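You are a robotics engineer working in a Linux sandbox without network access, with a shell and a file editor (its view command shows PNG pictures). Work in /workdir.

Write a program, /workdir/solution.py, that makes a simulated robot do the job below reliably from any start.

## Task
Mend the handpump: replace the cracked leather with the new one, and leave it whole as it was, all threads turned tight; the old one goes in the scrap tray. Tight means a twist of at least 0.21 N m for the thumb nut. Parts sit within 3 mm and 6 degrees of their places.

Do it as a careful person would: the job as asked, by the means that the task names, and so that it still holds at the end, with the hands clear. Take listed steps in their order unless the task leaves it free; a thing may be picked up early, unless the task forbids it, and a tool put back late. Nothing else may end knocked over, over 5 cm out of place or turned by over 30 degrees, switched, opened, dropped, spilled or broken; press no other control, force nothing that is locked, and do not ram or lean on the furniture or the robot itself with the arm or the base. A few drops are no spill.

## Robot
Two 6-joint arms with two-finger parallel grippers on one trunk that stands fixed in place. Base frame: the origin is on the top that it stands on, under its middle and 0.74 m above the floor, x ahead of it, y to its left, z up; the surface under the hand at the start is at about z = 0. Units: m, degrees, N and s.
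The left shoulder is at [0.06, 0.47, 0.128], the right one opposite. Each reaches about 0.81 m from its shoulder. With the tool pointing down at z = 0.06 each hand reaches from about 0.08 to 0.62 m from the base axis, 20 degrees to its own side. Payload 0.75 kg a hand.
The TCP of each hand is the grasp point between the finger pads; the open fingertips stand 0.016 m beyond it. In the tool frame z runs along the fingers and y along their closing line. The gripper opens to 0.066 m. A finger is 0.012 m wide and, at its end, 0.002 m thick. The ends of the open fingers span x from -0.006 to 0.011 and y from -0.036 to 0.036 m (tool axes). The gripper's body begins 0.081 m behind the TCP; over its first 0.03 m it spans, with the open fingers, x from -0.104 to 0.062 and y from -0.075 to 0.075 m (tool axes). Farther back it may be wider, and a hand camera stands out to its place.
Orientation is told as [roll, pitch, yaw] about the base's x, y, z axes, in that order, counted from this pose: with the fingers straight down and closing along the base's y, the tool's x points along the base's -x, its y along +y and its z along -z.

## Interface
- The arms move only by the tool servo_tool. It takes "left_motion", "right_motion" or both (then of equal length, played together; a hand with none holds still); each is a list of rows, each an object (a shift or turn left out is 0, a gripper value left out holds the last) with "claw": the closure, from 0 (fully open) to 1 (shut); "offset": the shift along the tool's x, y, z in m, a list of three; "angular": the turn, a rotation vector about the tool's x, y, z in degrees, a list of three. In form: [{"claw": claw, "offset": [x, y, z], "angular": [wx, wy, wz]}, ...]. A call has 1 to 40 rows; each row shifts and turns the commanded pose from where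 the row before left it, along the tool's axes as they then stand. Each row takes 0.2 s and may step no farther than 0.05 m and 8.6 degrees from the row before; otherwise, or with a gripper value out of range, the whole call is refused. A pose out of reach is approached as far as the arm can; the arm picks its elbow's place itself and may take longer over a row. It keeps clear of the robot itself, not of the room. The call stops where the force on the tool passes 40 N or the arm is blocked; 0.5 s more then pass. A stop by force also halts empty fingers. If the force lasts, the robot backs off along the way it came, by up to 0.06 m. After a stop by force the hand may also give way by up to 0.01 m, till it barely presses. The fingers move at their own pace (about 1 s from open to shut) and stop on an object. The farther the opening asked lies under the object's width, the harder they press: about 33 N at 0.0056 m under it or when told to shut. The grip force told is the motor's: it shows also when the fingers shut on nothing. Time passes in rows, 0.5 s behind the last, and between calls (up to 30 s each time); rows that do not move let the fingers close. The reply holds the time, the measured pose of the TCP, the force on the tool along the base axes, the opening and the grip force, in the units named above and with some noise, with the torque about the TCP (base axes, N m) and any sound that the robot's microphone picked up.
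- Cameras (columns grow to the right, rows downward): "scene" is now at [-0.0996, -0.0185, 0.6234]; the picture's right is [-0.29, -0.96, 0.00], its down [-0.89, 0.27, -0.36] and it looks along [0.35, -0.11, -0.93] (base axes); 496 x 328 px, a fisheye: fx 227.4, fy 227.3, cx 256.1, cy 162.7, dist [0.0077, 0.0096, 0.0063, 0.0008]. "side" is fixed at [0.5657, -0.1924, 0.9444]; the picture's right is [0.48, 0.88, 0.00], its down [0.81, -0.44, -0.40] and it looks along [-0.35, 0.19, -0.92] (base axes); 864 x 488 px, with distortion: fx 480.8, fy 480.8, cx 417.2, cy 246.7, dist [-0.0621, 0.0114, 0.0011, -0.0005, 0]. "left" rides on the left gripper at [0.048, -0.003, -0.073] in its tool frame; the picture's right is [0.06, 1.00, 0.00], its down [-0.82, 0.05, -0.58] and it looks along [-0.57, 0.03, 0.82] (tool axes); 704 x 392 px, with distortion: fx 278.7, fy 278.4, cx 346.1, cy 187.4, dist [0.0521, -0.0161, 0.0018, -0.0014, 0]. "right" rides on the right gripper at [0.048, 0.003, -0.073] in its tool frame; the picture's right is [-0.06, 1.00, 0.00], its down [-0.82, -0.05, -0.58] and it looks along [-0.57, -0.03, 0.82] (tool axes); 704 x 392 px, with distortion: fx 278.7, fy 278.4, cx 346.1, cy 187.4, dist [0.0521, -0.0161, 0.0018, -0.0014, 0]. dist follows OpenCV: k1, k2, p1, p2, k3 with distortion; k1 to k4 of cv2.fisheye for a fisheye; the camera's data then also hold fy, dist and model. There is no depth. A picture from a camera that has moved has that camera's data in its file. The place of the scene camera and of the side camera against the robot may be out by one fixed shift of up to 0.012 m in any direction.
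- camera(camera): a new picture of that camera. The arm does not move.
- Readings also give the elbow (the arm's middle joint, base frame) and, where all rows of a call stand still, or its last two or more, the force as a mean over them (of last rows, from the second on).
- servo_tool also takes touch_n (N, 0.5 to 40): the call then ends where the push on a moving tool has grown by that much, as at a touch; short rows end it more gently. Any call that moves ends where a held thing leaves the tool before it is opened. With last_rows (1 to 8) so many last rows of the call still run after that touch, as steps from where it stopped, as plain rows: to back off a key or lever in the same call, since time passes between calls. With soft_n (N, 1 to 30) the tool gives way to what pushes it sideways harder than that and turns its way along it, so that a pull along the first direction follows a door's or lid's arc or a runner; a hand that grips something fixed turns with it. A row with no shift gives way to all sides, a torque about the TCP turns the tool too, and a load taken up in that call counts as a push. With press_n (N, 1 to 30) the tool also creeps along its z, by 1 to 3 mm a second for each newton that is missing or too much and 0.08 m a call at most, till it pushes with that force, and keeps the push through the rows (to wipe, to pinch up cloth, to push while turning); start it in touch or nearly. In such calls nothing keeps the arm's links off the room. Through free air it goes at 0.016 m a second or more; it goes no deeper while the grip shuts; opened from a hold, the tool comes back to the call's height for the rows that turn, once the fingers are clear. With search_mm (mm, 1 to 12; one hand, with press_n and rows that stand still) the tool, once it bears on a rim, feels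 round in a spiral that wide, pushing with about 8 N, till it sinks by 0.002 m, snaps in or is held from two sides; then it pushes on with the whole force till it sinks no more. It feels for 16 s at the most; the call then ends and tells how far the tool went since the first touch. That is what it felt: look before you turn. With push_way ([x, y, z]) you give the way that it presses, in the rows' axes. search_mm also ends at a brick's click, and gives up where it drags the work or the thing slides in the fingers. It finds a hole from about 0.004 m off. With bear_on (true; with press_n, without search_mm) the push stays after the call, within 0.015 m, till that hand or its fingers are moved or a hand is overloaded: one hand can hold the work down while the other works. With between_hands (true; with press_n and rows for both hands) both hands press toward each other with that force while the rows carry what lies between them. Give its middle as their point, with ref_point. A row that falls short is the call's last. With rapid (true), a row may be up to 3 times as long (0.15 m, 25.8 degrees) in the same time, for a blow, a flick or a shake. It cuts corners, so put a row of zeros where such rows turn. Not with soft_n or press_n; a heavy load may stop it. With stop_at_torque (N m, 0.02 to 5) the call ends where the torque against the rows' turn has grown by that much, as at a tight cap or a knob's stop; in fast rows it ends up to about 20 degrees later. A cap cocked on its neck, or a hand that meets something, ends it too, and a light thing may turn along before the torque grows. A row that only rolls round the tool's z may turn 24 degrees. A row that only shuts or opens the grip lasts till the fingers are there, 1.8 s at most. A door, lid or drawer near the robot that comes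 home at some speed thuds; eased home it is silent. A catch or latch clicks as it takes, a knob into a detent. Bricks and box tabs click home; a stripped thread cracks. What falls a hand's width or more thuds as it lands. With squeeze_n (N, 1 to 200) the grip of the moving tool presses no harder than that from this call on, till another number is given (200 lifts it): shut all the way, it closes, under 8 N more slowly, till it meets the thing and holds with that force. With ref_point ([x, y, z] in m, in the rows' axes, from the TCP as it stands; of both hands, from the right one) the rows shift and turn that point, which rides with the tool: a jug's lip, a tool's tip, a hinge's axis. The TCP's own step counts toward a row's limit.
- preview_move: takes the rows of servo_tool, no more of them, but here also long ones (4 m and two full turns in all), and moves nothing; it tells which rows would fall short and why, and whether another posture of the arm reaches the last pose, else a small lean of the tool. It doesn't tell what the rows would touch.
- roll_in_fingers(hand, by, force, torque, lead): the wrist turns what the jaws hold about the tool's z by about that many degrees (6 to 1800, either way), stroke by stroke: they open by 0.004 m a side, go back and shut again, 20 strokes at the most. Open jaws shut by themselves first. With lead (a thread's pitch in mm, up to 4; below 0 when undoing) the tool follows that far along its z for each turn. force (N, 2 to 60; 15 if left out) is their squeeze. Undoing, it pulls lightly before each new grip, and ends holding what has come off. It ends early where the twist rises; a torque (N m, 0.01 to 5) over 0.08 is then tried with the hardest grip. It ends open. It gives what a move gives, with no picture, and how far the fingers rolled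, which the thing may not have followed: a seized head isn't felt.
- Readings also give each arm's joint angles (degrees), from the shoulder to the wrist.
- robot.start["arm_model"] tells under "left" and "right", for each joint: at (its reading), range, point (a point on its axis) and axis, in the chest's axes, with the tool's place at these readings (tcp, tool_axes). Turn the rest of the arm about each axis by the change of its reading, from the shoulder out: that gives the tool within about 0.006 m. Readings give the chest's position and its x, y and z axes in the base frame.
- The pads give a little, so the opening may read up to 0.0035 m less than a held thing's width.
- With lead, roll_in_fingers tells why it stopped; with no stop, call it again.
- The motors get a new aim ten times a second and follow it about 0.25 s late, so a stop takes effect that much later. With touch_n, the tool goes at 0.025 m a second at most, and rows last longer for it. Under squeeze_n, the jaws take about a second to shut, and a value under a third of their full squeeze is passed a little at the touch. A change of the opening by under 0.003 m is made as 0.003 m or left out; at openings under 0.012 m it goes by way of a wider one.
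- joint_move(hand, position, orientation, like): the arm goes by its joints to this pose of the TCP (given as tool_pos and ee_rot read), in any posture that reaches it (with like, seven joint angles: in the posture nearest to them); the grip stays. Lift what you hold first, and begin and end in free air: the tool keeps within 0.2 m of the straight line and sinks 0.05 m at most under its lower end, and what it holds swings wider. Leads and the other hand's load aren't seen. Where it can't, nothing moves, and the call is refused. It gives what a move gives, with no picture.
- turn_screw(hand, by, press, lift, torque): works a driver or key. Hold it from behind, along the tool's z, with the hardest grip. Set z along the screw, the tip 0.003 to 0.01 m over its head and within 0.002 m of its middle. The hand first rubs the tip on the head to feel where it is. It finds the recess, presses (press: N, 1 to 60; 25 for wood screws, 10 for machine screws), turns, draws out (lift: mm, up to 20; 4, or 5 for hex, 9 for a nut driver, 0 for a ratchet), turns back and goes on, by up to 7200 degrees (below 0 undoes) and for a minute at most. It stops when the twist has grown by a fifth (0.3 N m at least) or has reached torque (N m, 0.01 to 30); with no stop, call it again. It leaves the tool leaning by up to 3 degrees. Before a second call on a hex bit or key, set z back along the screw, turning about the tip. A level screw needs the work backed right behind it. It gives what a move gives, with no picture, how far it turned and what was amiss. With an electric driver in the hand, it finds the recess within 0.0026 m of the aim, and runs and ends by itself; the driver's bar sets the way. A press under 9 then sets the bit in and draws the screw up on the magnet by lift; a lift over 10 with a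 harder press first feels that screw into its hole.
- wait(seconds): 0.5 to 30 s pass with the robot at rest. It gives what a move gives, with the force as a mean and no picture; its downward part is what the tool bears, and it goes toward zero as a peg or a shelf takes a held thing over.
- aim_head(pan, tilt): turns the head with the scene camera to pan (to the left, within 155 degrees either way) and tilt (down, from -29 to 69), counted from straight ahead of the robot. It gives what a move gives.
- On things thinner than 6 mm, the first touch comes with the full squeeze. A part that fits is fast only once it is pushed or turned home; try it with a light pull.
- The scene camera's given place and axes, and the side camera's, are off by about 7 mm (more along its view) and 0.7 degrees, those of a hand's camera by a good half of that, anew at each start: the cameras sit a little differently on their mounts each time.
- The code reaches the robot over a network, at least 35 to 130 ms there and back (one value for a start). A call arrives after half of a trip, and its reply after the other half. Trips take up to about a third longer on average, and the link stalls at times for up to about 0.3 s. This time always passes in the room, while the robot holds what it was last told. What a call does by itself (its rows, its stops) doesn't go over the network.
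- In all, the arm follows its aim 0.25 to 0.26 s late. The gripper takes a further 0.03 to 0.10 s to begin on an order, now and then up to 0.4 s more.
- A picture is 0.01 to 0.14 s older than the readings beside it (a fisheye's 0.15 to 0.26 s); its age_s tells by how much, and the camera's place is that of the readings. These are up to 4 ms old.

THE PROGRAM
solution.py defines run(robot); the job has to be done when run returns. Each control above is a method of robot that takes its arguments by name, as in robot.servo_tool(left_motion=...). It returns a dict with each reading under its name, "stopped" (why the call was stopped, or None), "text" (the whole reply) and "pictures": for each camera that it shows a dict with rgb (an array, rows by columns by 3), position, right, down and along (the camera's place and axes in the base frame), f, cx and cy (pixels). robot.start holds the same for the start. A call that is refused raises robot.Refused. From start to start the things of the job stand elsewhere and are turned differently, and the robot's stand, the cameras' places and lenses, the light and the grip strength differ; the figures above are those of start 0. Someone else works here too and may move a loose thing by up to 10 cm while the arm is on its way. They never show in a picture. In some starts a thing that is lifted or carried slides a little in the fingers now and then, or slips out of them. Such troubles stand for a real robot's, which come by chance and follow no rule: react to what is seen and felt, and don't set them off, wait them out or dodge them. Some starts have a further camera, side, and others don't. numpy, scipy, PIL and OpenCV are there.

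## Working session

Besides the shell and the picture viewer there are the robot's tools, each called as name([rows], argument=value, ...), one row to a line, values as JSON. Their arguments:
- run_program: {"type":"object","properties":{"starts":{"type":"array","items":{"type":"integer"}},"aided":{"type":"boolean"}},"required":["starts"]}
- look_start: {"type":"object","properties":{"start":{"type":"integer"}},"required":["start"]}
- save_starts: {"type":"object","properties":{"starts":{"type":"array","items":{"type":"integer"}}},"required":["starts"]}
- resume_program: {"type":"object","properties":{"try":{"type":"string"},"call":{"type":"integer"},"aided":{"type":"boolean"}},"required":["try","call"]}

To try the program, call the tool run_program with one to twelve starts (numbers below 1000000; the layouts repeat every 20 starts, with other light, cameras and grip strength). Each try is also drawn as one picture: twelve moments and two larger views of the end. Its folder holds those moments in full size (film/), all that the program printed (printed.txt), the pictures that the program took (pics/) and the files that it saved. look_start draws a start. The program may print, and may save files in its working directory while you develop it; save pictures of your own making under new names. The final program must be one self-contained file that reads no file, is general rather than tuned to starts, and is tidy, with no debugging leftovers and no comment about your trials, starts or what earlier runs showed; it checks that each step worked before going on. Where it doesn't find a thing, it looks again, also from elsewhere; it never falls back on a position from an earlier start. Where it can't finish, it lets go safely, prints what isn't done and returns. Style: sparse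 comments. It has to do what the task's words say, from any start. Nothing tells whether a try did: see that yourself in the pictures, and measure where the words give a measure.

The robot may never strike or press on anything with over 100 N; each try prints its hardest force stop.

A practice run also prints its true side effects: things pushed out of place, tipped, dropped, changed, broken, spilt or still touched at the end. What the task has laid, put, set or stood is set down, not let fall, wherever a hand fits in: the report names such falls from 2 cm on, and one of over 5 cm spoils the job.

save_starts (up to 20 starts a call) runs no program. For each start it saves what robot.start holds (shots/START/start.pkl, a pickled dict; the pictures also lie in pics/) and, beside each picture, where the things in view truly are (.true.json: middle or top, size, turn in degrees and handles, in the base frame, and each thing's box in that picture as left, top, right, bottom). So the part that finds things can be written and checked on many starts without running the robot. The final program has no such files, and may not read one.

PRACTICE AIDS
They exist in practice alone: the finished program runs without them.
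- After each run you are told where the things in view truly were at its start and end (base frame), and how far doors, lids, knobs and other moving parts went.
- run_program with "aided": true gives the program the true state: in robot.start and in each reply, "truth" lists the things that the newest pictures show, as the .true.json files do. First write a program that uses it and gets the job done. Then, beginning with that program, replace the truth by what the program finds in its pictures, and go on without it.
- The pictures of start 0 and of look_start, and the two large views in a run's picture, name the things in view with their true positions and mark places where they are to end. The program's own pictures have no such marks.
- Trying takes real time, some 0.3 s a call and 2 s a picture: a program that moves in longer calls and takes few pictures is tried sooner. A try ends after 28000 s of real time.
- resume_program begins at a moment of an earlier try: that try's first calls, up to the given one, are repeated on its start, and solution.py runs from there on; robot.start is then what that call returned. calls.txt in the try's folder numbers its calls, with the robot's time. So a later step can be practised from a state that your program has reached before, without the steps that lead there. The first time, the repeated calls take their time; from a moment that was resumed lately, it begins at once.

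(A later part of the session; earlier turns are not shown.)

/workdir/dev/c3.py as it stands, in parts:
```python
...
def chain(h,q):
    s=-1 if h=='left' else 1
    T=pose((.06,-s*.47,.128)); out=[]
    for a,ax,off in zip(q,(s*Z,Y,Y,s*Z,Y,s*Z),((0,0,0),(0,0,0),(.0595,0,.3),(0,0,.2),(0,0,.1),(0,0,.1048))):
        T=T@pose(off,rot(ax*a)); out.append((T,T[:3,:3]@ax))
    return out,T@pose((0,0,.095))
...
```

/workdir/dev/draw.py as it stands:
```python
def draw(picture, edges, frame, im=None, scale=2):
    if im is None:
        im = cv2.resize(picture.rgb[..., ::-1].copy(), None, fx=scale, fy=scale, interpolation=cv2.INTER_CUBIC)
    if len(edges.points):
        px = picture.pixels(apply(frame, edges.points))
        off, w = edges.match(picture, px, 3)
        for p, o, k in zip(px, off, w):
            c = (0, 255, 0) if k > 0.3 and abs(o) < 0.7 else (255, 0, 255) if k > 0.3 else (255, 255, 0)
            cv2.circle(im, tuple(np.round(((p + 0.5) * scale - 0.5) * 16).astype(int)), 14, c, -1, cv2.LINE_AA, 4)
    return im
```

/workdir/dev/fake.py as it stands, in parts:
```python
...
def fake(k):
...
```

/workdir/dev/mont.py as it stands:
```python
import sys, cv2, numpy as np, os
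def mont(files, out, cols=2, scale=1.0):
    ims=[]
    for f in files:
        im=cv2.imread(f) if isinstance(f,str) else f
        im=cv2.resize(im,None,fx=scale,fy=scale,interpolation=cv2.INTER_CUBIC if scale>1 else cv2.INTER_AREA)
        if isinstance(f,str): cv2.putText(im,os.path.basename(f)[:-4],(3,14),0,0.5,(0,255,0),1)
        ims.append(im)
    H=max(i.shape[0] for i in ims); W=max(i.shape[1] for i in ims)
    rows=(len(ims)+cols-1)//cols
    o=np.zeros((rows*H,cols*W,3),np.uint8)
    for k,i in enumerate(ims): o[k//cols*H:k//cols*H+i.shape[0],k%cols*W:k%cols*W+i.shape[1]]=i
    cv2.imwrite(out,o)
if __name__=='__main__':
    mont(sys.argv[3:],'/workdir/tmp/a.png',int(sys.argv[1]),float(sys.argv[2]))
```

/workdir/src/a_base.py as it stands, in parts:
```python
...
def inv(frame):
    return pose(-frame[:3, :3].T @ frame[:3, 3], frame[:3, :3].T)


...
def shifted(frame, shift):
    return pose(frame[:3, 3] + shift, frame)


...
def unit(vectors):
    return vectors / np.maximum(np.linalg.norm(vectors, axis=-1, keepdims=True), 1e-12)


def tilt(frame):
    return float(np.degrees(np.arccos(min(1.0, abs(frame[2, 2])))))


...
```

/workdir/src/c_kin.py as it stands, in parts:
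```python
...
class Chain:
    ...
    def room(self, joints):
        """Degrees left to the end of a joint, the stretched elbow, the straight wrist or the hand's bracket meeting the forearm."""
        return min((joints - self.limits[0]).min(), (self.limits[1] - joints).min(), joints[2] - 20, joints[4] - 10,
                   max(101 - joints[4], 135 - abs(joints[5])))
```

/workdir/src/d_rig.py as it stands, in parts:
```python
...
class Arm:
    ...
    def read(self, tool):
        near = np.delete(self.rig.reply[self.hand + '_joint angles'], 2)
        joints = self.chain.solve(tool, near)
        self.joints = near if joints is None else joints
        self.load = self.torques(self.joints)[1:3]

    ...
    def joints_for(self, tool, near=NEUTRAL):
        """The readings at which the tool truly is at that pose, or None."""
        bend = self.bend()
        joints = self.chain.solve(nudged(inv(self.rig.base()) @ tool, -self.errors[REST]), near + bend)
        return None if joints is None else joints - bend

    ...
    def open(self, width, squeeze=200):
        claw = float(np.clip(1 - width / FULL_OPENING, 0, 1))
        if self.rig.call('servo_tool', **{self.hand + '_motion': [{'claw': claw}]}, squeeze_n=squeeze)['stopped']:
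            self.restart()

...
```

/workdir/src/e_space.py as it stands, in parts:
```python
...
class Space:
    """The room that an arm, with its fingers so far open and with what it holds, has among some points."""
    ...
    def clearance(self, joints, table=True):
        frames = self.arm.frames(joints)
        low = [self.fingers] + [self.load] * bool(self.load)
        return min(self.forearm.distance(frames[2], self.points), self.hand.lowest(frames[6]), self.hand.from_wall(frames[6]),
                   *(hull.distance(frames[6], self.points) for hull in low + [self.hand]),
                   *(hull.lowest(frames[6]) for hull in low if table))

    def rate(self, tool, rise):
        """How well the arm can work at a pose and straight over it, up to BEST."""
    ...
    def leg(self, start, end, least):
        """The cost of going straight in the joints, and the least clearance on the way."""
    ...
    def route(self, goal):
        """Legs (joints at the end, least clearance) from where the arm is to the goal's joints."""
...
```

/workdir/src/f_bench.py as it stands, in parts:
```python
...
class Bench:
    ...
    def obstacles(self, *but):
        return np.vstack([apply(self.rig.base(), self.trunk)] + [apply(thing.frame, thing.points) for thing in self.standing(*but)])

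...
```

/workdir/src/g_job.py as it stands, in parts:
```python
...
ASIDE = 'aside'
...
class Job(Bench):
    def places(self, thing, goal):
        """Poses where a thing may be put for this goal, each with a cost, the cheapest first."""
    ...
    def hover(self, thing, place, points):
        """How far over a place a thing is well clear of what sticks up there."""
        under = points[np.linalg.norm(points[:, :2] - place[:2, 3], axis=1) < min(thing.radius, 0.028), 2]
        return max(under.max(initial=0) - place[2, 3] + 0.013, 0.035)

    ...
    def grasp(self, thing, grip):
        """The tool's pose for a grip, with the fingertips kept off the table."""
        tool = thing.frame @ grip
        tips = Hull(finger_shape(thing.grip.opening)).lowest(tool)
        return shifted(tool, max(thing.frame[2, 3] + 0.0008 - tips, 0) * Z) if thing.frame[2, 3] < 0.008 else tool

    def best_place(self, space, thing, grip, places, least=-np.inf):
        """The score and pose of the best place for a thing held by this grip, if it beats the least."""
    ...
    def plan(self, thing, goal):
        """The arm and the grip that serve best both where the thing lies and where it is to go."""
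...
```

```bash
cd /workdir; cat src/g_job.py; cat dev/t3.py dev/fake.py dev/dbg.py dev/tr.sh
```

```text
# ---------------------------------------------------------------- the job

ASIDE = 'aside'
SNUG, TIGHT = 0.24, 0.31


class Job(Bench):
    def places(self, thing, goal):
        """Poses where a thing may be put for this goal, each with a cost, the cheapest first."""
        if goal is self.tray:
            return [(0, pose(self.tray.frame[:3, 3] + TRAY_FLOOR * Z))]
        if goal is not ASIDE:
            return [(0, goal)]
        base, view = self.rig.base(), self.overview
        spots = apply(base, [(x, y, 0) for x in np.arange(0.1, 0.52, 0.02) for y in np.arange(-0.36, 0.42, 0.02)])
        bare = cKDTree(view.grid[view.layer(TABLE, 0) < 0.3]).query(spots)[0] > thing.radius + 0.04
        points = self.obstacles(thing)
        low, high = (cKDTree(points[points[:, 2] > height, :2]).query(spots[:, :2])[0] for height in (-1, 0.1))
        wide = thing is self.barrel
        spots = spots[bare & (low > thing.radius + (0.07 if wide else 0.045)) & (high > (0.17 if wide else 0.11))]
        costs = 20 * np.linalg.norm(spots - thing.pose[:3, 3], axis=1)
        turns = headings(0, 360, 30) if wide else [pose()]
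        return [(costs[k] + 0.01 * norm(rotvec(turn)), shifted(turn, spots[k])) for k in np.argsort(costs) for turn in turns]

    def hover(self, thing, place, points):
        """How far over a place a thing is well clear of what sticks up there."""
        under = points[np.linalg.norm(points[:, :2] - place[:2, 3], axis=1) < min(thing.radius, 0.028), 2]
        return max(under.max(initial=0) - place[2, 3] + 0.013, 0.035)

    def grips(self, thing):
        """The tool's poses in the thing's frame that may hold it, each with a cost."""
        grip = thing.grip
        rolls, sides = ((0,), (0,)) if thing.round else (range(-20, 21, 10), (0, 180))
        for lean, roll, side in itertools.product(range(-50, 51, 5) if thing.round else range(-30, 31, 10), rolls, sides):
            turn = spin('z', side) @ rot(roll * X) @ spin('y', lean) @ DOWN
            yield 0.2 * np.hypot(lean, 1.3 * roll), pose(grip.height * Z, turn) @ pose(-np.array(grip.pad))

    def grasp(self, thing, grip):
        """The tool's pose for a grip, with the fingertips kept off the table."""
        tool = thing.frame @ grip
        tips = Hull(finger_shape(thing.grip.opening)).lowest(tool)
        return shifted(tool, max(thing.frame[2, 3] + 0.0008 - tips, 0) * Z) if thing.frame[2, 3] < 0.008 else tool

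    def best_place(self, space, thing, grip, places, least=-np.inf):
        """The score and pose of the best place for a thing held by this grip, if it beats the least."""
        best = least, None
        for cost, place in places:
            if BEST - cost <= best[0] + 0.5:
                break
            rise = self.hover(thing, place, space.points)
            for turn in thing.spins():
                score = space.rate(place @ turn @ grip, rise) - cost
                if score > best[0]:
                    best = score, place @ turn
                if best[0] > BEST - cost - 0.5:
                    break
        return best

    def plan(self, thing, goal):
        """The arm and the grip that serve best both where the thing lies and where it is to go."""
        points, places, options = self.obstacles(thing), self.places(thing, goal), []
        rise, start = self.hover(thing, thing.frame, points), thing.frame
        if thing.round and tilt(start) > 8:
            level_line = unit(np.cross(Z, start[:3, 2]))
            start = start @ pose(turn=spin('z', heading(start[:3, :3].T @ level_line) - 90))
        for arm in self.arms:
            space = Space(arm, points, thing.grip.opening)
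            for cost, grip in self.grips(thing):
                rated = []
                for turn in thing.spins():
                    tool = start @ turn @ grip
                    if tilt(tool) < 52 and tool[2, 2] < 0 and (abs(tool[2, 1]) < 0.1 or not thing.round):
                        rated.append((space.rate(self.grasp(thing, inv(thing.frame) @ tool), rise), tool))
                if rated:
                    score, tool = max(rated, key=lambda option: option[0])
                    options.append((score - cost, space, inv(thing.frame) @ tool))
        best = -np.inf, None
        for score, space, grip in sorted(options, key=lambda option: -option[0]):
            if score + BEST <= best[0] + 0.5 or score == -np.inf:
                break
            end, place = self.best_place(space, thing, grip, places, best[0] - score)
            if place is not None:
                best = score + end, (space.arm, grip)
        if not best[1]:
            raise Trouble(f'no hand can bring the {thing.name} there')
        return best[1]

    def see(self, arm, thing):
        """Makes sure of a thing by sight. The cracked leather is too dark for that against the iron and the fingers."""
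        faint = thing is self.cracked and (thing.seated or thing.holder)
        if not (self.look(arm, thing) or faint or self.look(arm, thing)):
            thing.lost = not thing.holder
            raise Trouble(f'the {thing.name} is not seen where it should be')

    def take(self, arm, thing, grip):
        rise, planned = self.hover(thing, thing.frame, self.obstacles(thing)), thing.frame
        arm.open(thing.grip.opening)
        self.travel(arm, arm.joints_for(shifted(self.grasp(thing, grip), rise * Z)))
        for height in (rise, 0.016, 0.003):
            arm.settle(shifted(self.grasp(thing, grip), height * Z), *((3, 4, 2) if height == rise else (1, 2, 1.2)))
            self.see(arm, thing)
            if norm(gap(thing.frame, planned)[:3]) > 0.012:
                raise Trouble(f'the {thing.name} has moved')
        arm.settle(self.grasp(thing, grip), 0.8, 1.0, 1.0)
        arm.open(0, thing.grip.squeeze)
        if not -0.005 < arm.opening - thing.grip.width < 0.003:
            arm.open(thing.grip.opening)
            raise Trouble(f'the grip on the {thing.name} failed')
        start = thing.frame
        arm.hold(thing)
        self.on_peg &= thing is not self.leather
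        while thing.pose[2, 3] < start[2, 3] + rise - 0.004:
            if arm.push(shifted(arm.tool(), (start[2, 3] + rise - thing.pose[2, 3]) * Z), 0.005, 16) > 0.004:
                arm.push(start @ inv(thing.frame))
                self.release(arm, rise)
                raise Trouble(f'the {thing.name} does not come off')
            self.see(arm, thing)

    def release(self, arm, rise):
        arm.relax()
        thing = arm.let_go()
        self.found(thing, upright(thing.frame))
        arm.open(thing.grip.opening)
        arm.move(shifted(arm.tool(), 0.018 * Z), 0.006)
        thing.lost = not (self.look(arm, thing) or self.look(arm, thing))
        arm.move(shifted(arm.tool(), (rise - 0.018) * Z))

    def over(self, thing, place, height):
        """The tool's pose that holds a thing so high over its place."""
        return shifted(pose(place[:3, 3], upright(thing.pose)) if thing.round else place, height * Z) @ inv(thing.frame)

    def thread(self, arm, thing, place, entry):
        """Lines the held thing up just over the pin or studs until a picture confirms it, and dips it onto them."""
        point = apply(thing.frame, FLANGE_HEIGHT * Z * (thing is self.barrel))
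        arm.settle(self.over(thing, place, entry + 0.007), 1, 2, point=point)
        self.see(arm, thing)
        for attempt in range(6):
            arm.settle(arm.raised(self.over(thing, place, entry), 0.003), 0.45, 1.5, 0.7, point)
            self.see(arm, thing)
            height = np.clip(thing.pose[2, 3] - place[2, 3] - entry, 0, 0.006)
            miss = gap(arm.raised(self.over(thing, place, entry), height) @ pose(point), arm.tool() @ pose(point))
            if norm(miss[:2]) + 0.0007 * abs(miss[5]) * (not thing.round) < 0.0006 + 0.0001 * attempt + 0.0005 * (not thing.round):
                break
        arm.dip(self.over(thing, place, entry - 0.003)[2, 3])

    def put(self, arm, thing, goal, entry=0.0):
        """Sets the held thing down. From `entry` over its place on, it has to slide over a pin or the studs."""
        space = Space(arm, self.obstacles(), thing.grip.opening, margin=0.3)
        _, place = self.best_place(space, thing, inv(thing.frame), self.places(thing, goal))
        if place is None:
            raise Trouble(f'the {arm.hand} hand cannot bring the {thing.name} there')
        rise = self.hover(thing, place, space.points)
        if goal is self.tray:
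            self.travel(arm, arm.joints_for(shifted(place, 0.09 * Z) @ inv(thing.frame)))
            self.see(arm, goal)
            place = pose(self.places(thing, goal)[0][1][:3, 3], place)
        self.travel(arm, arm.joints_for(shifted(place, rise * Z) @ inv(thing.frame)))
        self.see(arm, thing)
        arm.settle(self.over(thing, place, rise if entry else 0.012), 2)
        self.see(arm, thing)
        if entry:
            self.thread(arm, thing, shifted(place, rot(137 * thing.misses * Z) @ X * 0.0012 * (thing.misses > 1)), entry)
        beyond = 0.004 if entry else 0.008
        if arm.push(self.over(thing, place, -beyond)) > beyond + (0.003 if entry else 0.008):
            arm.move(self.over(thing, place, rise), 0.005, free=False)
            raise Trouble(f'the {thing.name} does not go down into its place')
        if thing is self.barrel and (entry or self.stroke):
            standing, home = thing.pose, shifted(arm.tool(), -(self.stroke + 0.005) * Z)
            self.set_stroke(arm.push(home, 0.003 if self.stroke else 0.0015, 22) - 0.005)
            thing.frame = inv(arm.tool()) @ standing
        if entry:
            thing.frame = inv(arm.tool()) @ pose(place[:3, 3], thing.pose)
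        self.release(arm, rise)
        if goal is self.tray:
            goal.lost = thing.lost = True

    def arrived(self, thing, goal):
        if thing.holder or thing.lost:
            return False
        if goal is ASIDE:
            return not thing.seated
        if goal is self.tray:
            return (np.abs(apply(inv(goal.frame), thing.frame[:3, 3])) < [0.04, 0.03, 0.015]).all()
        return thing.seated and thing.frame[2, 3] < goal[2, 3] + 0.0025

    def carry(self, thing, goal, entry=0.0):
        """Brings a thing to its goal from wherever it is. After some misses it is set down and taken anew."""
        for _ in range(3):
            for item in (goal, thing):
                if isinstance(item, Thing) and item.lost:
                    self.seek(item)
            if self.arrived(thing, goal):
                thing.misses = 0
                return
            if thing.holder and thing.misses % 3 == 2 and goal is not ASIDE:
                self.put(thing.holder, thing, ASIDE)
                continue
            if not thing.holder:
                arm, grip = self.plan(thing, goal)
                self.take(arm, thing, grip)
            try:
                self.put(thing.holder, thing, goal, entry)
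            except Trouble:
                thing.misses += 1
                raise
        raise Trouble(f'the {thing.name} does not stay in its place')

    def astride(self, arm, nut, height, twist):
        """The lean and the joint readings of the most upright pose that reaches over a nut's stud."""
        point = np.r_[nut.frame[:2, 3], nut.frame[2, 3] + nut.grip.height + height]
        outward = unit((point - arm.frames(arm.joints)[0][:3, 3]) * [1, 1, 0])
        for lean in range(30):
            joints = arm.joints_for(pose(point, rot(lean * np.cross(outward, Z)) @ DOWN) @ pose(-np.array(nut.grip.pad)))
            if joints is not None and arm.chain.room(np.r_[joints[:5], 0]) > 11:
                return lean, np.r_[joints[:5], twist]
        return np.inf, None

    def centre(self, arm, nut, height, *margins):
        joints = self.astride(arm, nut, height, arm.joints[5])[1]
        if joints is None:
            raise Trouble(f'the {arm.hand} arm does not reach the {nut.name}')
        arm.settle(arm.frames(joints)[6], *margins)

    def straddle(self, nut):
        """Brings the hand that reaches it best over a nut on its stud. Tells the arm, and how far its wrist may turn either way."""
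        arm = min(self.arms, key=lambda arm: (self.astride(arm, nut, 0, 0)[0], arm is not self.nearest_arm(nut.frame[:3, 3])))
        arm.open(nut.grip.opening)
        self.travel(arm, self.astride(arm, nut, 0.036, np.clip(arm.joints[5], -110, 110))[1])
        self.see(arm, nut)
        self.centre(arm, nut, 0.012, 1.5, 2, 1.5)
        self.centre(arm, nut, 0, 1.5, 2, 1.5)
        return arm, 165 if arm.joints[4] < 92 else 122

    def wind_back(self, arm, nut, angle):
        """Opens the fingers round a nut and turns the wrist back. Tells how high the nut stands over the flange."""
        arm.open(nut.grip.opening)
        if arm.twist(angle):
            arm.relax()
            raise Trouble(f'the {arm.hand} hand met something at the {nut.name}')
        self.centre(arm, nut, 0, 1.2)
        self.see(arm, nut)
        self.centre(arm, nut, 0, 0.7)
        return nut.frame[2, 3] - FLANGE_TOP

    def turn(self, arm, nut, angle, pace, **options):
        """Turns the gripped nut until the wrist stands at an angle. Tells what stopped it, if anything."""
        stop = arm.twist(angle, pace, **options)
        if stop:
            arm.relax()
        if arm.opening < 0.8 * nut.grip.width or norm((apply(arm.tool(), nut.grip.pad) - nut.frame[:3, 3])[:2]) > 0.005:
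            arm.open(FULL_OPENING)
            raise Trouble(f'the fingers lost the {nut.name}')
        return stop

    def leave(self, arm, nut):
        arm.open(nut.grip.opening)
        arm.twist(np.clip(arm.aim[5] * arm.chain.sense, -110, 110))
        self.centre(arm, nut, 0.03, 3, 4, 2)

    def undo(self, nut):
        """Turns a nut back until it rises no more."""
        (arm, end), heights = self.straddle(nut), [-1.0, -1.0]
        while heights[-1] < THREAD - 0.002 or heights[-1] - heights[-2] > 0.35 * PITCH * end / 180:
            if len(heights) > 20:
                raise Trouble(f'the {nut.name} does not come undone')
            heights.append(self.wind_back(arm, nut, end))
            arm.open(0)
            self.turn(arm, nut, end - 30, 10)
            self.turn(arm, nut, -end, 20)
        self.leave(arm, nut)

    def run_down(self, nut):
        """Starts a nut on its thread and turns it down to just over the flange, which one nut alone would tip."""
        arm, end = self.straddle(nut)
        for _ in range(20):
            height = self.wind_back(arm, nut, -end)
            left = (height - 0.0002) / PITCH * 360
            if left > 30:
                arm.open(0)
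                if height > THREAD - 0.0015:
                    arm.push(shifted(arm.tool(), -0.001 * Z), 0.001, 5)
                stop = self.turn(arm, nut, min(left - end, end), 20 if height > 0.003 else 10, stop_at_torque=0.15)
            if left < 2 * end or (stop and height < 0.003):
                return self.leave(arm, nut)
        raise Trouble(f'the {nut.name} does not go down its thread')

    def tighten(self, nut):
        """Turns a nut on in small steps until it is tight. Tells how far that was."""
        arm, end = self.straddle(nut)
        for stroke in range(6):
            if self.wind_back(arm, nut, -end) > 0.003:
                raise Trouble(f'the {nut.name} stands too high')
            arm.open(0)
            angle, twist, snug = -end, 0.0, 0
            while angle < end:
                angle += 2 if twist > 0.1 or angle < 6 - end else 7
                self.turn(arm, nut, angle, 4, rest=3)
                twist = (twist + arm.torque) / 2
                snug = snug + 1 if twist > SNUG else 0
                if twist > TIGHT or snug > 6:
                    arm.twist(angle - 1.5)
                    self.leave(arm, nut)
                    return angle + end + 2 * end * stroke
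        raise Trouble(f'the {nut.name} does not get tight')

    def tighten_evenly(self):
        """Tightens the nuts in turn until one is found to be tight already."""
        for visit, nut in enumerate(self.nuts[::-1] * 3):
            if self.tighten(nut) < 25 and visit > 1:
                return
        raise Trouble('the thumb nuts do not stay tight')

    def remove(self, nut):
        if nut.lost:
            self.seek(nut)
        if nut.seated:
            self.undo(nut)
        self.carry(nut, ASIDE)

    def restore(self, nut):
        self.carry(nut, shifted(self.seats[nut], THREAD * Z), STUD_TOP - FLANGE_TOP - THREAD)
        self.run_down(nut)

    def restore_barrel(self):
        self.carry(self.barrel, self.seats[self.barrel], STUD_TOP - BARREL_FOOT - FLANGE_HEIGHT)
        self.sight_barrel()

    def back_off(self):
        for arm in self.arms:
            if Space(arm, self.obstacles(), arm.opening, arm.held).clearance(arm.joints) < 0.012:
                arm.move(shifted(arm.tool(), 0.03 * Z), 0.005, free=False)

    def persist(self, step, *arguments):
        for _ in range(6):
            try:
                return step(*arguments)
            except Trouble as trouble:
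                print('Trying again:', trouble)
                self.back_off()
        return step(*arguments)

    def steps(self):
        seats = self.seats
        return [('find the new leather', self.seek, self.leather),
                ('find the scrap tray', self.seek, self.tray),
                *((f'take off the {nut.name}', self.remove, nut) for nut in self.nuts),
                ('lift off the barrel', self.carry, self.barrel, ASIDE),
                ('take off the weight', self.carry, self.weight, ASIDE),
                ('lay the cracked leather in the tray', self.carry, self.cracked, self.tray),
                ('fit the new leather', self.carry, self.leather, seats[self.leather], PIN_TOP - SEAT_TOP),
                ('put the weight back', self.carry, self.weight, seats[self.weight], PIN_TOP - SEAT_TOP - LEATHER_HEIGHT),
                ('put the barrel back', self.restore_barrel),
                *((f'screw on the {nut.name}', self.restore, nut) for nut in self.nuts),
                ('tighten the thumb nuts', self.tighten_evenly)]

    def give_up(self):
        """Sets down what a hand holds and takes the hands away, as far as that can be done."""
        for arm in self.arms:
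            with contextlib.suppress(Trouble):
                self.back_off()
                if arm.held:
                    self.persist(lambda: arm.held and self.put(arm, arm.held, ASIDE))
            with contextlib.suppress(Trouble):
                self.park(arm)


def run(robot):
    job = Job(robot)
    steps = job.steps()
    try:
        job.survey()
        while steps:
            job.persist(*steps[0][1:])
            steps.pop(0)
        for arm in job.arms:
            job.persist(job.park, arm)
        print('The pump is mended.')
    except Trouble as trouble:
        print(f'Stopped: {trouble}. Not done:', '; '.join(step[0] for step in steps) or 'take the hands away')
        job.give_up()
exec(open('/workdir/dev/fake.py').read())
for k in map(int,sys.argv[1:]):
    j=fake(k); out='%2d '%k; t0=time.time(); slow=0
    out+=' '.join('%s'%[j.astride(a,n,0,0)[0] for a in j.arms] for n in j.nuts)
    steps=[(j.nuts[0],ASIDE),(j.nuts[1],ASIDE),(j.barrel,ASIDE),(j.weight,ASIDE),(j.cracked,j.tray),(j.leather,j.seats[j.cracked]),(j.weight,j.seats[j.weight]),(j.barrel,j.seats[j.barrel])]+[(n,shifted(j.seats[n],.008*Z)) for n in j.nuts]
    for n in j.nuts: n.frame=shifted(n.frame,.008*Z)
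    for th,goal in steps:
        try:
            t1=time.time()
            arm,grip=j.plan(th,goal); pts=j.obstacles(th); sp=Space(arm,pts,th.grip.opening)
            rise=j.hover(th,th.frame,pts); s0=sp.rate(j.grasp(th,grip),rise)
            s1,place=j.best_place(sp,th,grip,j.places(th,goal)); slow=max(slow,time.time()-t1)
            arm.joints=arm.home.copy(); q=arm.joints_for(shifted(th.frame@grip,rise*Z))
            r0=Space(arm,j.obstacles(),th.grip.opening).route(q); arm.joints=q
            th.frame=inv(grip); th.holder=arm
            r1=Space(arm,pts,th.grip.width,th).route(arm.joints_for(shifted(place,j.hover(th,place,pts)*Z)@grip))
            th.holder=None; th.frame=place
            out+='|%s%s%d %.0f/%.0f r%d,%d c%.0f'%(th.name[:2],arm.hand[0].upper(),tilt(grip),s0,s1,len(r0),len(r1),1e3*min(c for _,c in r0+r1))
            if goal is ASIDE: out+=' @%.2f,%.2f'%tuple(place[:2,3])
        except Trouble as e: out+='|FAIL '+str(e); th.holder=None; th.lost=True
    print(out,'%.0fs max %.0f'%(time.time()-t0,slow),flush=True)
exec(open('/workdir/dev/lib.py').read())
TR={}
for s in range(20):
    T={}
    for f in glob.glob(f'/workdir/shots/{s}/pics/*.true.json'):
        for t in json.load(open(f))['things']: T[t['name']]=t
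    TR[s]=T
class Fake:
    Refused=ValueError
    def __init__(s,k): s.start=pickle.load(open(f'/workdir/shots/{k}/start.pkl','rb'))
class OV:
    grid=np.array([[[9,9,0.]]])
    def layer(s,*a): return np.zeros((1,1))
def fake(k):
    j=Job(Fake(k)); T=TR[k]
    j.rig.state[:2]=T['pump plunger']['centre'][:2]; B=j.rig.base()
    for th,n,y0 in ((j.tray,'scrap tray',0),(j.pegs,'peg board',0),(j.leaflet,'handpump leaflet',90)):
        if n not in T: print('missing',n); T[n]=dict(centre=[.13,-.13] if 'tray' in n else T['new leather']['centre'],yaw=0)
        th.frame=B@pose((*T[n]['centre'][:2],0),spin('z',T[n]['yaw']+y0)); th.lost=False
    j.leather.frame=j.pegs.frame@pose(.02*Z); j.leather.lost=False; j.overview=OV()
    for a in j.arms: a.joints=a.home.copy(); a.seat=pose((.048,0,-.073),np.array([[0,1,0],[-.82,0,-.57],[-.57,0,.82]]).T)
    return j


# ======== dev only
import pickle, time, os, traceback
np.set_printoptions(precision=2, suppress=True, linewidth=220)
LOG, TRACE, JOB, DEPTH, LOG0 = [], [], [], [0], []
def mm(g): return (np.asarray(g) * ([1e3, 1e3, 1e3, 1, 1, 1] if len(g) == 6 else 1e3)).round(1)
def note(*a): TRACE.append('#%d %s%s' % (len(LOG), ' ' * DEPTH[0], ' '.join(map(str, a))))
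_call = Rig.call
def call(self, name, **kw):
    r = _call(self, name, **kw)
    LOG.append((name, kw, {k: ({c: {a: b for a, b in p.items() if a != 'rgb'} for c, p in v.items()} if k == 'pictures' else v) for k, v in r.items()}))
    if 'text' in r and name != 'camera':
        ex = [l for l in r['text'].split('\n') if not any(l.startswith(k) for k in ('clock', 'left_', 'right_', 'chest', 'head', 'left joints allow', 'right joints allow', 'stops so far'))]
        if ex or r['stopped']: note('!!', name, ' | '.join(ex)[:400])
    return r
Rig.call = call
def truth(name):
    for n, kw, r in LOG[::-1][:3]:
        if r.get('truth'):
            c = [t['centre'] for t in LOG0[0] if 'plunger' in t['name']][0]
            return ' '.join('T%s%s' % (tuple(int(round(x)) for x in 1e3 * np.r_[np.subtract(t['centre'], c)[:2], t['foot_top_z'][0]]), t['tilt'] or '') for t in r['truth'] if name.replace('left ', '').replace('right ', '') in t['name'] and 'foot_top_z' in t)
def brief(a): return getattr(a, 'name', None) or getattr(a, 'hand', None) or (mm(a[:3, 3]) if getattr(a, 'shape', 0) == (4, 4) else a if isinstance(a, (int, float, str)) else getattr(a, '__name__', ''))
def wrapm(cls, name, after=None, before=True):
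    f = getattr(cls, name)
    def g(self, *a, **k):
        n = len(LOG)
        if before: note(name, *map(brief, a), 't=%.0f' % JOB[0].rig.reply['clock']); DEPTH[0] += 1
        try: r = f(self, *a, **k)
        except Trouble as e:
            if before: note('TROUBLE', e)
            raise
        finally: DEPTH[0] -= before
        if after: after(self, r, len(LOG) - n, *a, **k)
        return r
    setattr(cls, name, g)
def st(arm):
    r = arm.rig.reply
    return 'F%s T%s w%.1f g%.0f' % (r[arm.hand + '_wrist_force'], r[arm.hand + '_ft_torque'], arm.opening * 1e3, r[arm.hand + '_grasp_force'])
for n in ('survey', 'seek', 'scan', 'take', 'put', 'carry', 'undo', 'run_down', 'tighten', 'sight_barrel'):
    if hasattr(Job, n): wrapm(Job, n)
wrapm(Job, 'plan', lambda s, r, n, *a: note('plan', r[0].hand, 'lean %.0f' % tilt(r[1])), False)
wrapm(Bench, 'drive', lambda s, r, n, arm, goal: note('drive', arm.hand, n, mm(arm.tool()[:3, 3]), 'miss', mm(gap(arm.frames(goal)[6], arm.tool())[:3]), 'q', arm.joints.round(), 'bias', arm.bias[1:5].round(2), 'drag', arm.drag[1:3].round(2)), False)
wrapm(Arm, 'settle', lambda s, r, n, goal, *a, point=(0, 0, 0), **k: note('settle', n, mm(gap(goal @ pose(point), s.tool() @ pose(point)))), False)
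wrapm(Arm, 'open', lambda s, r, n, w, *a: note('open', w, st(s)), False)
wrapm(Arm, 'twist', lambda s, r, n, w, *a, **k: note('twist %.0f -> %.1f aim %.1f' % (w, s.joints[5] * s.chain.sense, s.aim[5] * s.chain.sense), st(s), r), False)
wrapm(Arm, 'dip', lambda s, r, n, d: note('dip', n, 'left %.1f' % (1e3 * (s.tool()[2, 3] - d)), 'at', mm(s.held.pose[:3, 3]), st(s)), False)
_push, _move = Arm.push, Arm.move
def push(self, goal, *a, **k):
    rows = []
    def move(s, g, *a, **k):
        r = _move(s, g, *a, **k); e = gap(g, s.tool()) * 1e3
        rows.append('%.1f/%.1f/%.1f/%.0f' % ((s.tool()[2, 3] - goal[2, 3]) * 1e3, -e[2], norm(e[:2]), s.force)); return r
    Arm.move = move
    try: return _push(self, goal, *a, **k)
    finally: Arm.move = _move; note('push h/lag/side/F', *rows)
Arm.push = push
_fit, _learn, _look = Bench.fit, Rig.learn, Bench.study
def fit(self, picture, camera, arm, thing, frame, cover):
    f = _fit(self, picture, camera, arm, thing, frame, cover)
    p = arm.tool() @ f.frame if thing.holder else f.frame
    note(' fit', thing.name, 's%.2f n%d u%.1f' % (f.support, f.count, f.surprise), 'd', mm(gap(f.frame, frame)), 'at', mm(p[:3, 3]), 'tilt %.1f' % tilt(p), truth(thing.name) or '')
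    return f
def learn(self, predict, fit_with, accept):
    def fw(*a):
        f = fit_with(*a); note(' learn', predict.__name__, 's%.2f n%d u%.1f' % (f.support, f.count, f.surprise), mm(gap(f.frame, f.start)), '' if accept(f) else 'NO'); return f
    return _learn(self, predict, fw, accept)
def look(self, picture, arm, *things):
    r = _look(self, picture, arm, *things)
    LOG[-1][2]['dev'] = dict(hand=arm.hand, cam=arm.camera(), mount=arm.mount(), opening=arm.opening, base=self.rig.base(), things=[(t.name, t.pose, t.lost, t.seated, bool(t.holder)) for t in self.things])
    return r
Bench.fit, Rig.learn, Bench.study = fit, learn, look
_init = Job.__init__
def init(self, robot): JOB.append(self); LOG0.append(robot.start.get('truth')); _init(self, robot)
Job.__init__ = init
_run = run
def run(robot):
    try: _run(robot)
    except Exception: note(traceback.format_exc().replace("\n", " | ")[-600:]); print(traceback.format_exc()[-700:])
    finally:
        open('trace.txt', 'w').write('\n'.join(TRACE) + '\n'); pickle.dump(LOG, open('log.pkl', 'wb'))
        print('calls', len(LOG), 'pictures', sum(n == 'camera' for n, _, _ in LOG), 'cpu %.0f' % time.process_time())
#!/bin/bash
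# tr.sh RUN FROM TO [grep -v pattern]
awk -v a=$2 -v b=$3 '{n=substr($1,2)+0; if(n>=a&&n<=b) print}' /workdir/runs/$1*/trace.txt | grep -Ev "${4:-^$}" | sed -E 's/\[ +/[/g; s/ +\]/]/g; s/([0-9.]) +/\1 /g; s/\. / /g; s/\.\]/]/g; s/, None\)/)/g' | cut -c1-${W:-200}
```

```bash
cd /workdir; cat dev/lib.py dev/ed.py; cat > tmp/t4.py <<'E'
exec(open('/workdir/dev/fake.py').read())
np.set_printoptions(precision=2, suppress=True, linewidth=200)
for k in map(int,sys.argv[1:]):
    j=fake(k)
    for th in (*j.nuts,j.barrel,j.weight):
        if th is j.barrel:
            th.frame=j.places(th,ASIDE)[0][1]; print('barrel',th.frame[:3,3])
        else: th.lost=True
    th,goal=j.cracked,j.tray
    arm,grip=j.plan(th,goal); pts=j.obstacles(th); sp=Space(arm,pts,th.grip.opening)
    rise=j.hover(th,th.frame,pts); s0=sp.rate(j.grasp(th,grip),rise)
    s1,place=j.best_place(sp,th,grip,j.places(th,goal))
    q=arm.joints_for(shifted(th.frame@grip,rise*Z)); print(arm.hand,tilt(grip),s0,s1,q,'room',arm.chain.room(q),'clear',Space(arm,j.obstacles(),th.grip.opening).clearance(q), (th.frame@grip)[:3,:3])
    try: print(len(Space(arm,j.obstacles(),th.grip.opening).route(q)))
    except Trouble as e: print('in',e)
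    arm.joints=q; th.frame=inv(grip); th.holder=arm
    q2=arm.joints_for(shifted(place,j.hover(th,place,pts)*Z)@grip); print(q2)
    S=Space(arm,pts,th.grip.width,th)
    try: print(len(S.route(q2)))
    except Trouble as e: print('out',e)
    frames=arm.frames(q); inward = unit((frames[0] - frames[6])[:3, 3] * [1, 1, 0])
    for way, far in itertools.product((Z, -frames[6][:3, 2], Z + inward, 0.3 * Z + X, 0.3 * Z - X), (0.04, 0.09, 0.16)):
        via = arm.joints_for(shifted(frames[6], far * unit(way)), q)
        print(way,far,via,via is not None and (round(arm.chain.room(via)), round(S.clearance(via)*1e3), S.leg(q,via,-1)))
E
python3 tmp/t4.py 0 1
```

```text
import sys, pickle, json, time, glob, os
for f in sorted(glob.glob('/workdir/src/[a-z]_*.py')): exec(compile(open(f).read(), f, 'exec'))
exec(open('/workdir/dev/draw.py').read())
sys.path.insert(0,'/workdir/dev')
from mont import mont
np.set_printoptions(precision=4, suppress=True, linewidth=170)
def log(run): return pickle.load(open(glob.glob(f'/workdir/runs/{run}*/log.pkl')[0],'rb'))
def mm(g): return (np.asarray(g) * ([1e3, 1e3, 1e3, 1, 1, 1] if len(g) == 6 else 1e3)).round(1)
def view(L,k,tag=None):
    r=L[k][2]; return dict(k=k,pic=Picture(list(r['pictures'].values())[0]),cam=r['cam'].copy(),others=[(finger_shape(r['opening']),inv(r['mount']))],tag=tag)
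def bundle(views, model, D, free, rounds=(6,4,3,2,2,2), prior=0.004, sg=(3,1)):
    D=dict(D); D0=dict(D); sg=np.sqrt(np.diag(spread(*sg)))
    for reach in rounds:
        n=len(free); H=np.eye(n)/prior**2; g=np.array([(D0[k]-D[k])/prior**2 for k in free]); parts=[]; rs=[]
        for v in views:
            S=model(D,v['tag']); Sd=[model({**D,k:D[k]+1e-4},v['tag']) for k in free]
            e=Edges(v['pic'],S,inv(v['cam']),v['others'],3.0)
            def pts(SS):
                P=np.zeros_like(e.points)
                for k in np.unique(e.rows[:,0]).astype(int):
                    m=e.rows[:,0]==k; P[m]=SS[k].at(e.rows[m,1],e.rows[m,2])
                return P
            pr=lambda cam,P:(v['pic'].pixels(apply(inv(cam),P))*e.normals).sum(1)
            b=pr(v['cam'],e.points)
            Jd=np.array([(pr(v['cam'],pts(s))-b)/1e-4 for s in Sd]).T
            Jc=np.array([(pr(nudged(v['cam'],a*sg*.01),e.points)-b)/.01 for a in np.eye(6)]).T
            off,w=e.match(v['pic'],v['pic'].pixels(apply(inv(v['cam']),e.points)),reach)
            w=w/(1+(off/(.35*reach))**2)**2; rs.append(off[w>.2]); v['edges']=e
            A=(Jc.T*w)@Jc+np.eye(6); B=(Jc.T*w)@Jd; a=(Jc.T*w)@off
            H+=(Jd.T*w)@Jd-B.T@np.linalg.solve(A,B); g+=(Jd.T*w)@off-B.T@np.linalg.solve(A,a); parts.append((A,B,a))
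        dd=np.linalg.solve(H,g)
        for k,x in zip(free,dd): D[k]+=x
        for v,(A,B,a) in zip(views,parts): v['cam']=nudged(v['cam'],np.linalg.solve(A,a-B@dd)*sg)
    print('rms',np.concatenate(rs).std().round(3),len(np.concatenate(rs)))
    sd=np.sqrt(np.diag(np.linalg.inv(H)))
    print(', '.join('%s=%.2f(%.2f)'%(k,D[k]*1e3,s*1e3) for k,s in zip(free,sd)))
    return D
def colours(views, model, D):
    """mean picture colour for each colour pair"""
    out={}
    for v in views:
        S=model(D,v['tag']); px=np.stack(np.meshgrid(np.arange(4,700,3.),np.arange(4,388,3.)),-1).reshape(-1,2)
        depth,col,which=cast([(S,inv(v['cam']))]+v['others'],v['pic'].rays(px)); c=v['pic'].colour(px[None])[0]
        for key in np.unique(np.c_[which,col],axis=0):
            m=(np.c_[which,col]==key).all(1)
            if 0<=key[0]<len(S): out.setdefault(tuple(key[1:].astype(int).tolist()),[]).append(np.median(c[m],0))
    names={v:k for k,v in COLOURS.items()}
    for k,c in out.items(): print(names[k],k,np.median(c,0).round(),np.std(c,0).round(),len(c))
def shot(run,k):
    """picture of call k (1-based) with dev data"""
    d=glob.glob(f'/workdir/runs/{run}*/')[0]
    if d not in _L: _L[d]=pickle.load(open(d+'log.pkl','rb'))
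    L=_L[d]; r=L[k-1][2]; cam,p=list(r['pictures'].items())[0]
    n=sum(1 for x in L[:k] if x[0]=='camera')
    f=sorted(x for x in glob.glob(d+'pics/*.png') if not os.path.basename(x).startswith('000'))
    f.sort(key=lambda x:int(os.path.basename(x).split('_')[0]))
    return Picture({**p,'rgb':cv2.imread(f[n-1])[...,::-1]}),r.get('dev')
_L={}
def sub(f,a,b):
    f='/workdir/src/'+f+'.py'; s=open(f).read(); assert s.count(a)==1,(f,a,s.count(a)); open(f,'w').write(s.replace(a,b))
def between(f,a,z,b):
    """replace from a up to (not including) z; z None = end"""
    f='/workdir/src/'+f+'.py'; s=open(f).read(); assert s.count(a)==1,(f,a,s.count(a)); i=s.index(a); j=len(s) if z is None else s.index(z,i+1); open(f,'w').write(s[:i]+b+s[j:])
barrel [-0.23  0.09  0.  ]
right 10.000000000000012 6.533868102396313 17.64084372284998 [58.74 53.09 30.36  0.22 85.74 -1.26] room 10.36096363529401 clear 0.009266469377535932 [[-0.49 -0.87  0.09]
 [-0.85  0.5   0.15]
 [-0.17  0.   -0.98]]
in the right arm finds no clear way
[ 40.8   -2.91 128.66  -9.05  46.2   46.66]
out the right arm finds no clear way
[0. 0. 1.] 0.04 None False
[0. 0. 1.] 0.09 None False
[0. 0. 1.] 0.16 None False
[-0.09 -0.15  0.98] 0.04 [58.72 52.83 23.24  0.22 93.13 -1.25] (3, 15, (np.float64(869.0975116888058), np.float64(0.009266469377535932)))
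[-0.09 -0.15  0.98] 0.09 None False
[-0.09 -0.15  0.98] 0.16 None False
[-0.52 -0.86  1.  ] 0.04 [58.73 42.27 45.24  0.22 81.68 -1.28] (25, -1, (np.float64(3413.043289938069), np.float64(-0.003182228752844622)))
[-0.52 -0.86  1.  ] 0.09 [58.73 32.21 56.24  0.22 80.75 -1.29] (36, 0, (np.float64(6813.043608980593), np.float64(-0.006083319992039666)))
[-0.52 -0.86  1.  ] 0.16 [58.72 20.55 65.71  0.22 82.94 -1.29] (43, 34, (np.float64(6596.795279892639), np.float64(-0.002698490932044474)))
[1.  0.  0.3] 0.04 None False
[1.  0.  0.3] 0.09 None False
[1.  0.  0.3] 0.16 None False
[-1.   0.   0.3] 0.04 [62.12 45.32 42.85 -0.37 81.03  2.14] (23, 11, (np.float64(2308.9225190897264), np.float64(0.0014975687439732904)))
[-1.   0.   0.3] 0.09 [66.65 38.82 51.93 -1.18 78.52  6.79] (31, 37, (np.float64(2349.424908182813), np.float64(0.0027573340394315554)))
[-1.   0.   0.3] 0.16 [73.56 32.57 59.   -2.39 77.91 13.86] (37, 37, (np.float64(1947.6935931124365), np.float64(0.004384997433383116)))
barrel [0.23 0.02 0.  ]
right 10.000000000000012 5.92584028002039 17.944713572957777 [69.88 54.13 28.33 -1.71 86.88  9.83] room 8.334204227374354 clear 0.009266469377535676 [[-0.49 -0.87  0.09]
 [-0.85  0.5   0.15]
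 [-0.17  0.   -0.98]]
in the right arm finds no clear way
[ 77.92  -8.92 135.41 -11.87  48.74  70.46]
out the right arm finds no clear way
[0. 0. 1.] 0.04 None False
[0. 0. 1.] 0.09 None False
[0. 0. 1.] 0.16 None False
[-0.09 -0.15  0.98] 0.04 [70.   54.68 19.6  -1.73 95.07  9.7 ] (0, 15, (np.float64(1034.2315404607684), np.float64(0.009266469377535676)))
[-0.09 -0.15  0.98] 0.09 None False
[-0.09 -0.15  0.98] 0.16 None False
[-0.35 -0.94  1.  ] 0.04 [69.91 42.85 44.15 -1.73 82.34  9.99] (24, -1, (np.float64(3542.6406117308143), np.float64(-0.0018515731611213927)))
[-0.35 -0.94  1.  ] 0.09 [69.95 32.66 55.44 -1.74 81.24 10.07] (35, -1, (np.float64(6835.615859969574), np.float64(-0.0037361220247564934)))
[-0.35 -0.94  1.  ] 0.16 [70.02 20.94 65.09 -1.74 83.32 10.07] (43, 31, (np.float64(7455.204069786841), np.float64(-0.0032174072180472697)))
[1.  0.  0.3] 0.04 None False
[1.  0.  0.3] 0.09 None False
[1.  0.  0.3] 0.16 None False
[-1.   0.   0.3] 0.04 [73.54 48.64 36.62 -2.34 84.22 13.57] (17, 11, (np.float64(1663.9704782205345), np.float64(0.0007339824076247059)))
[-1.   0.   0.3] 0.09 [78.3  44.42 41.74 -3.15 83.54 18.4 ] (22, 37, (np.float64(1686.1788775318873), np.float64(0.00151175936243364)))
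[-1.   0.   0.3] 0.16 [85.25 41.49 43.26 -4.26 85.4  25.25] (23, 50, (np.float64(1398.8069095767783), np.float64(0.0029285180350933915)))
```

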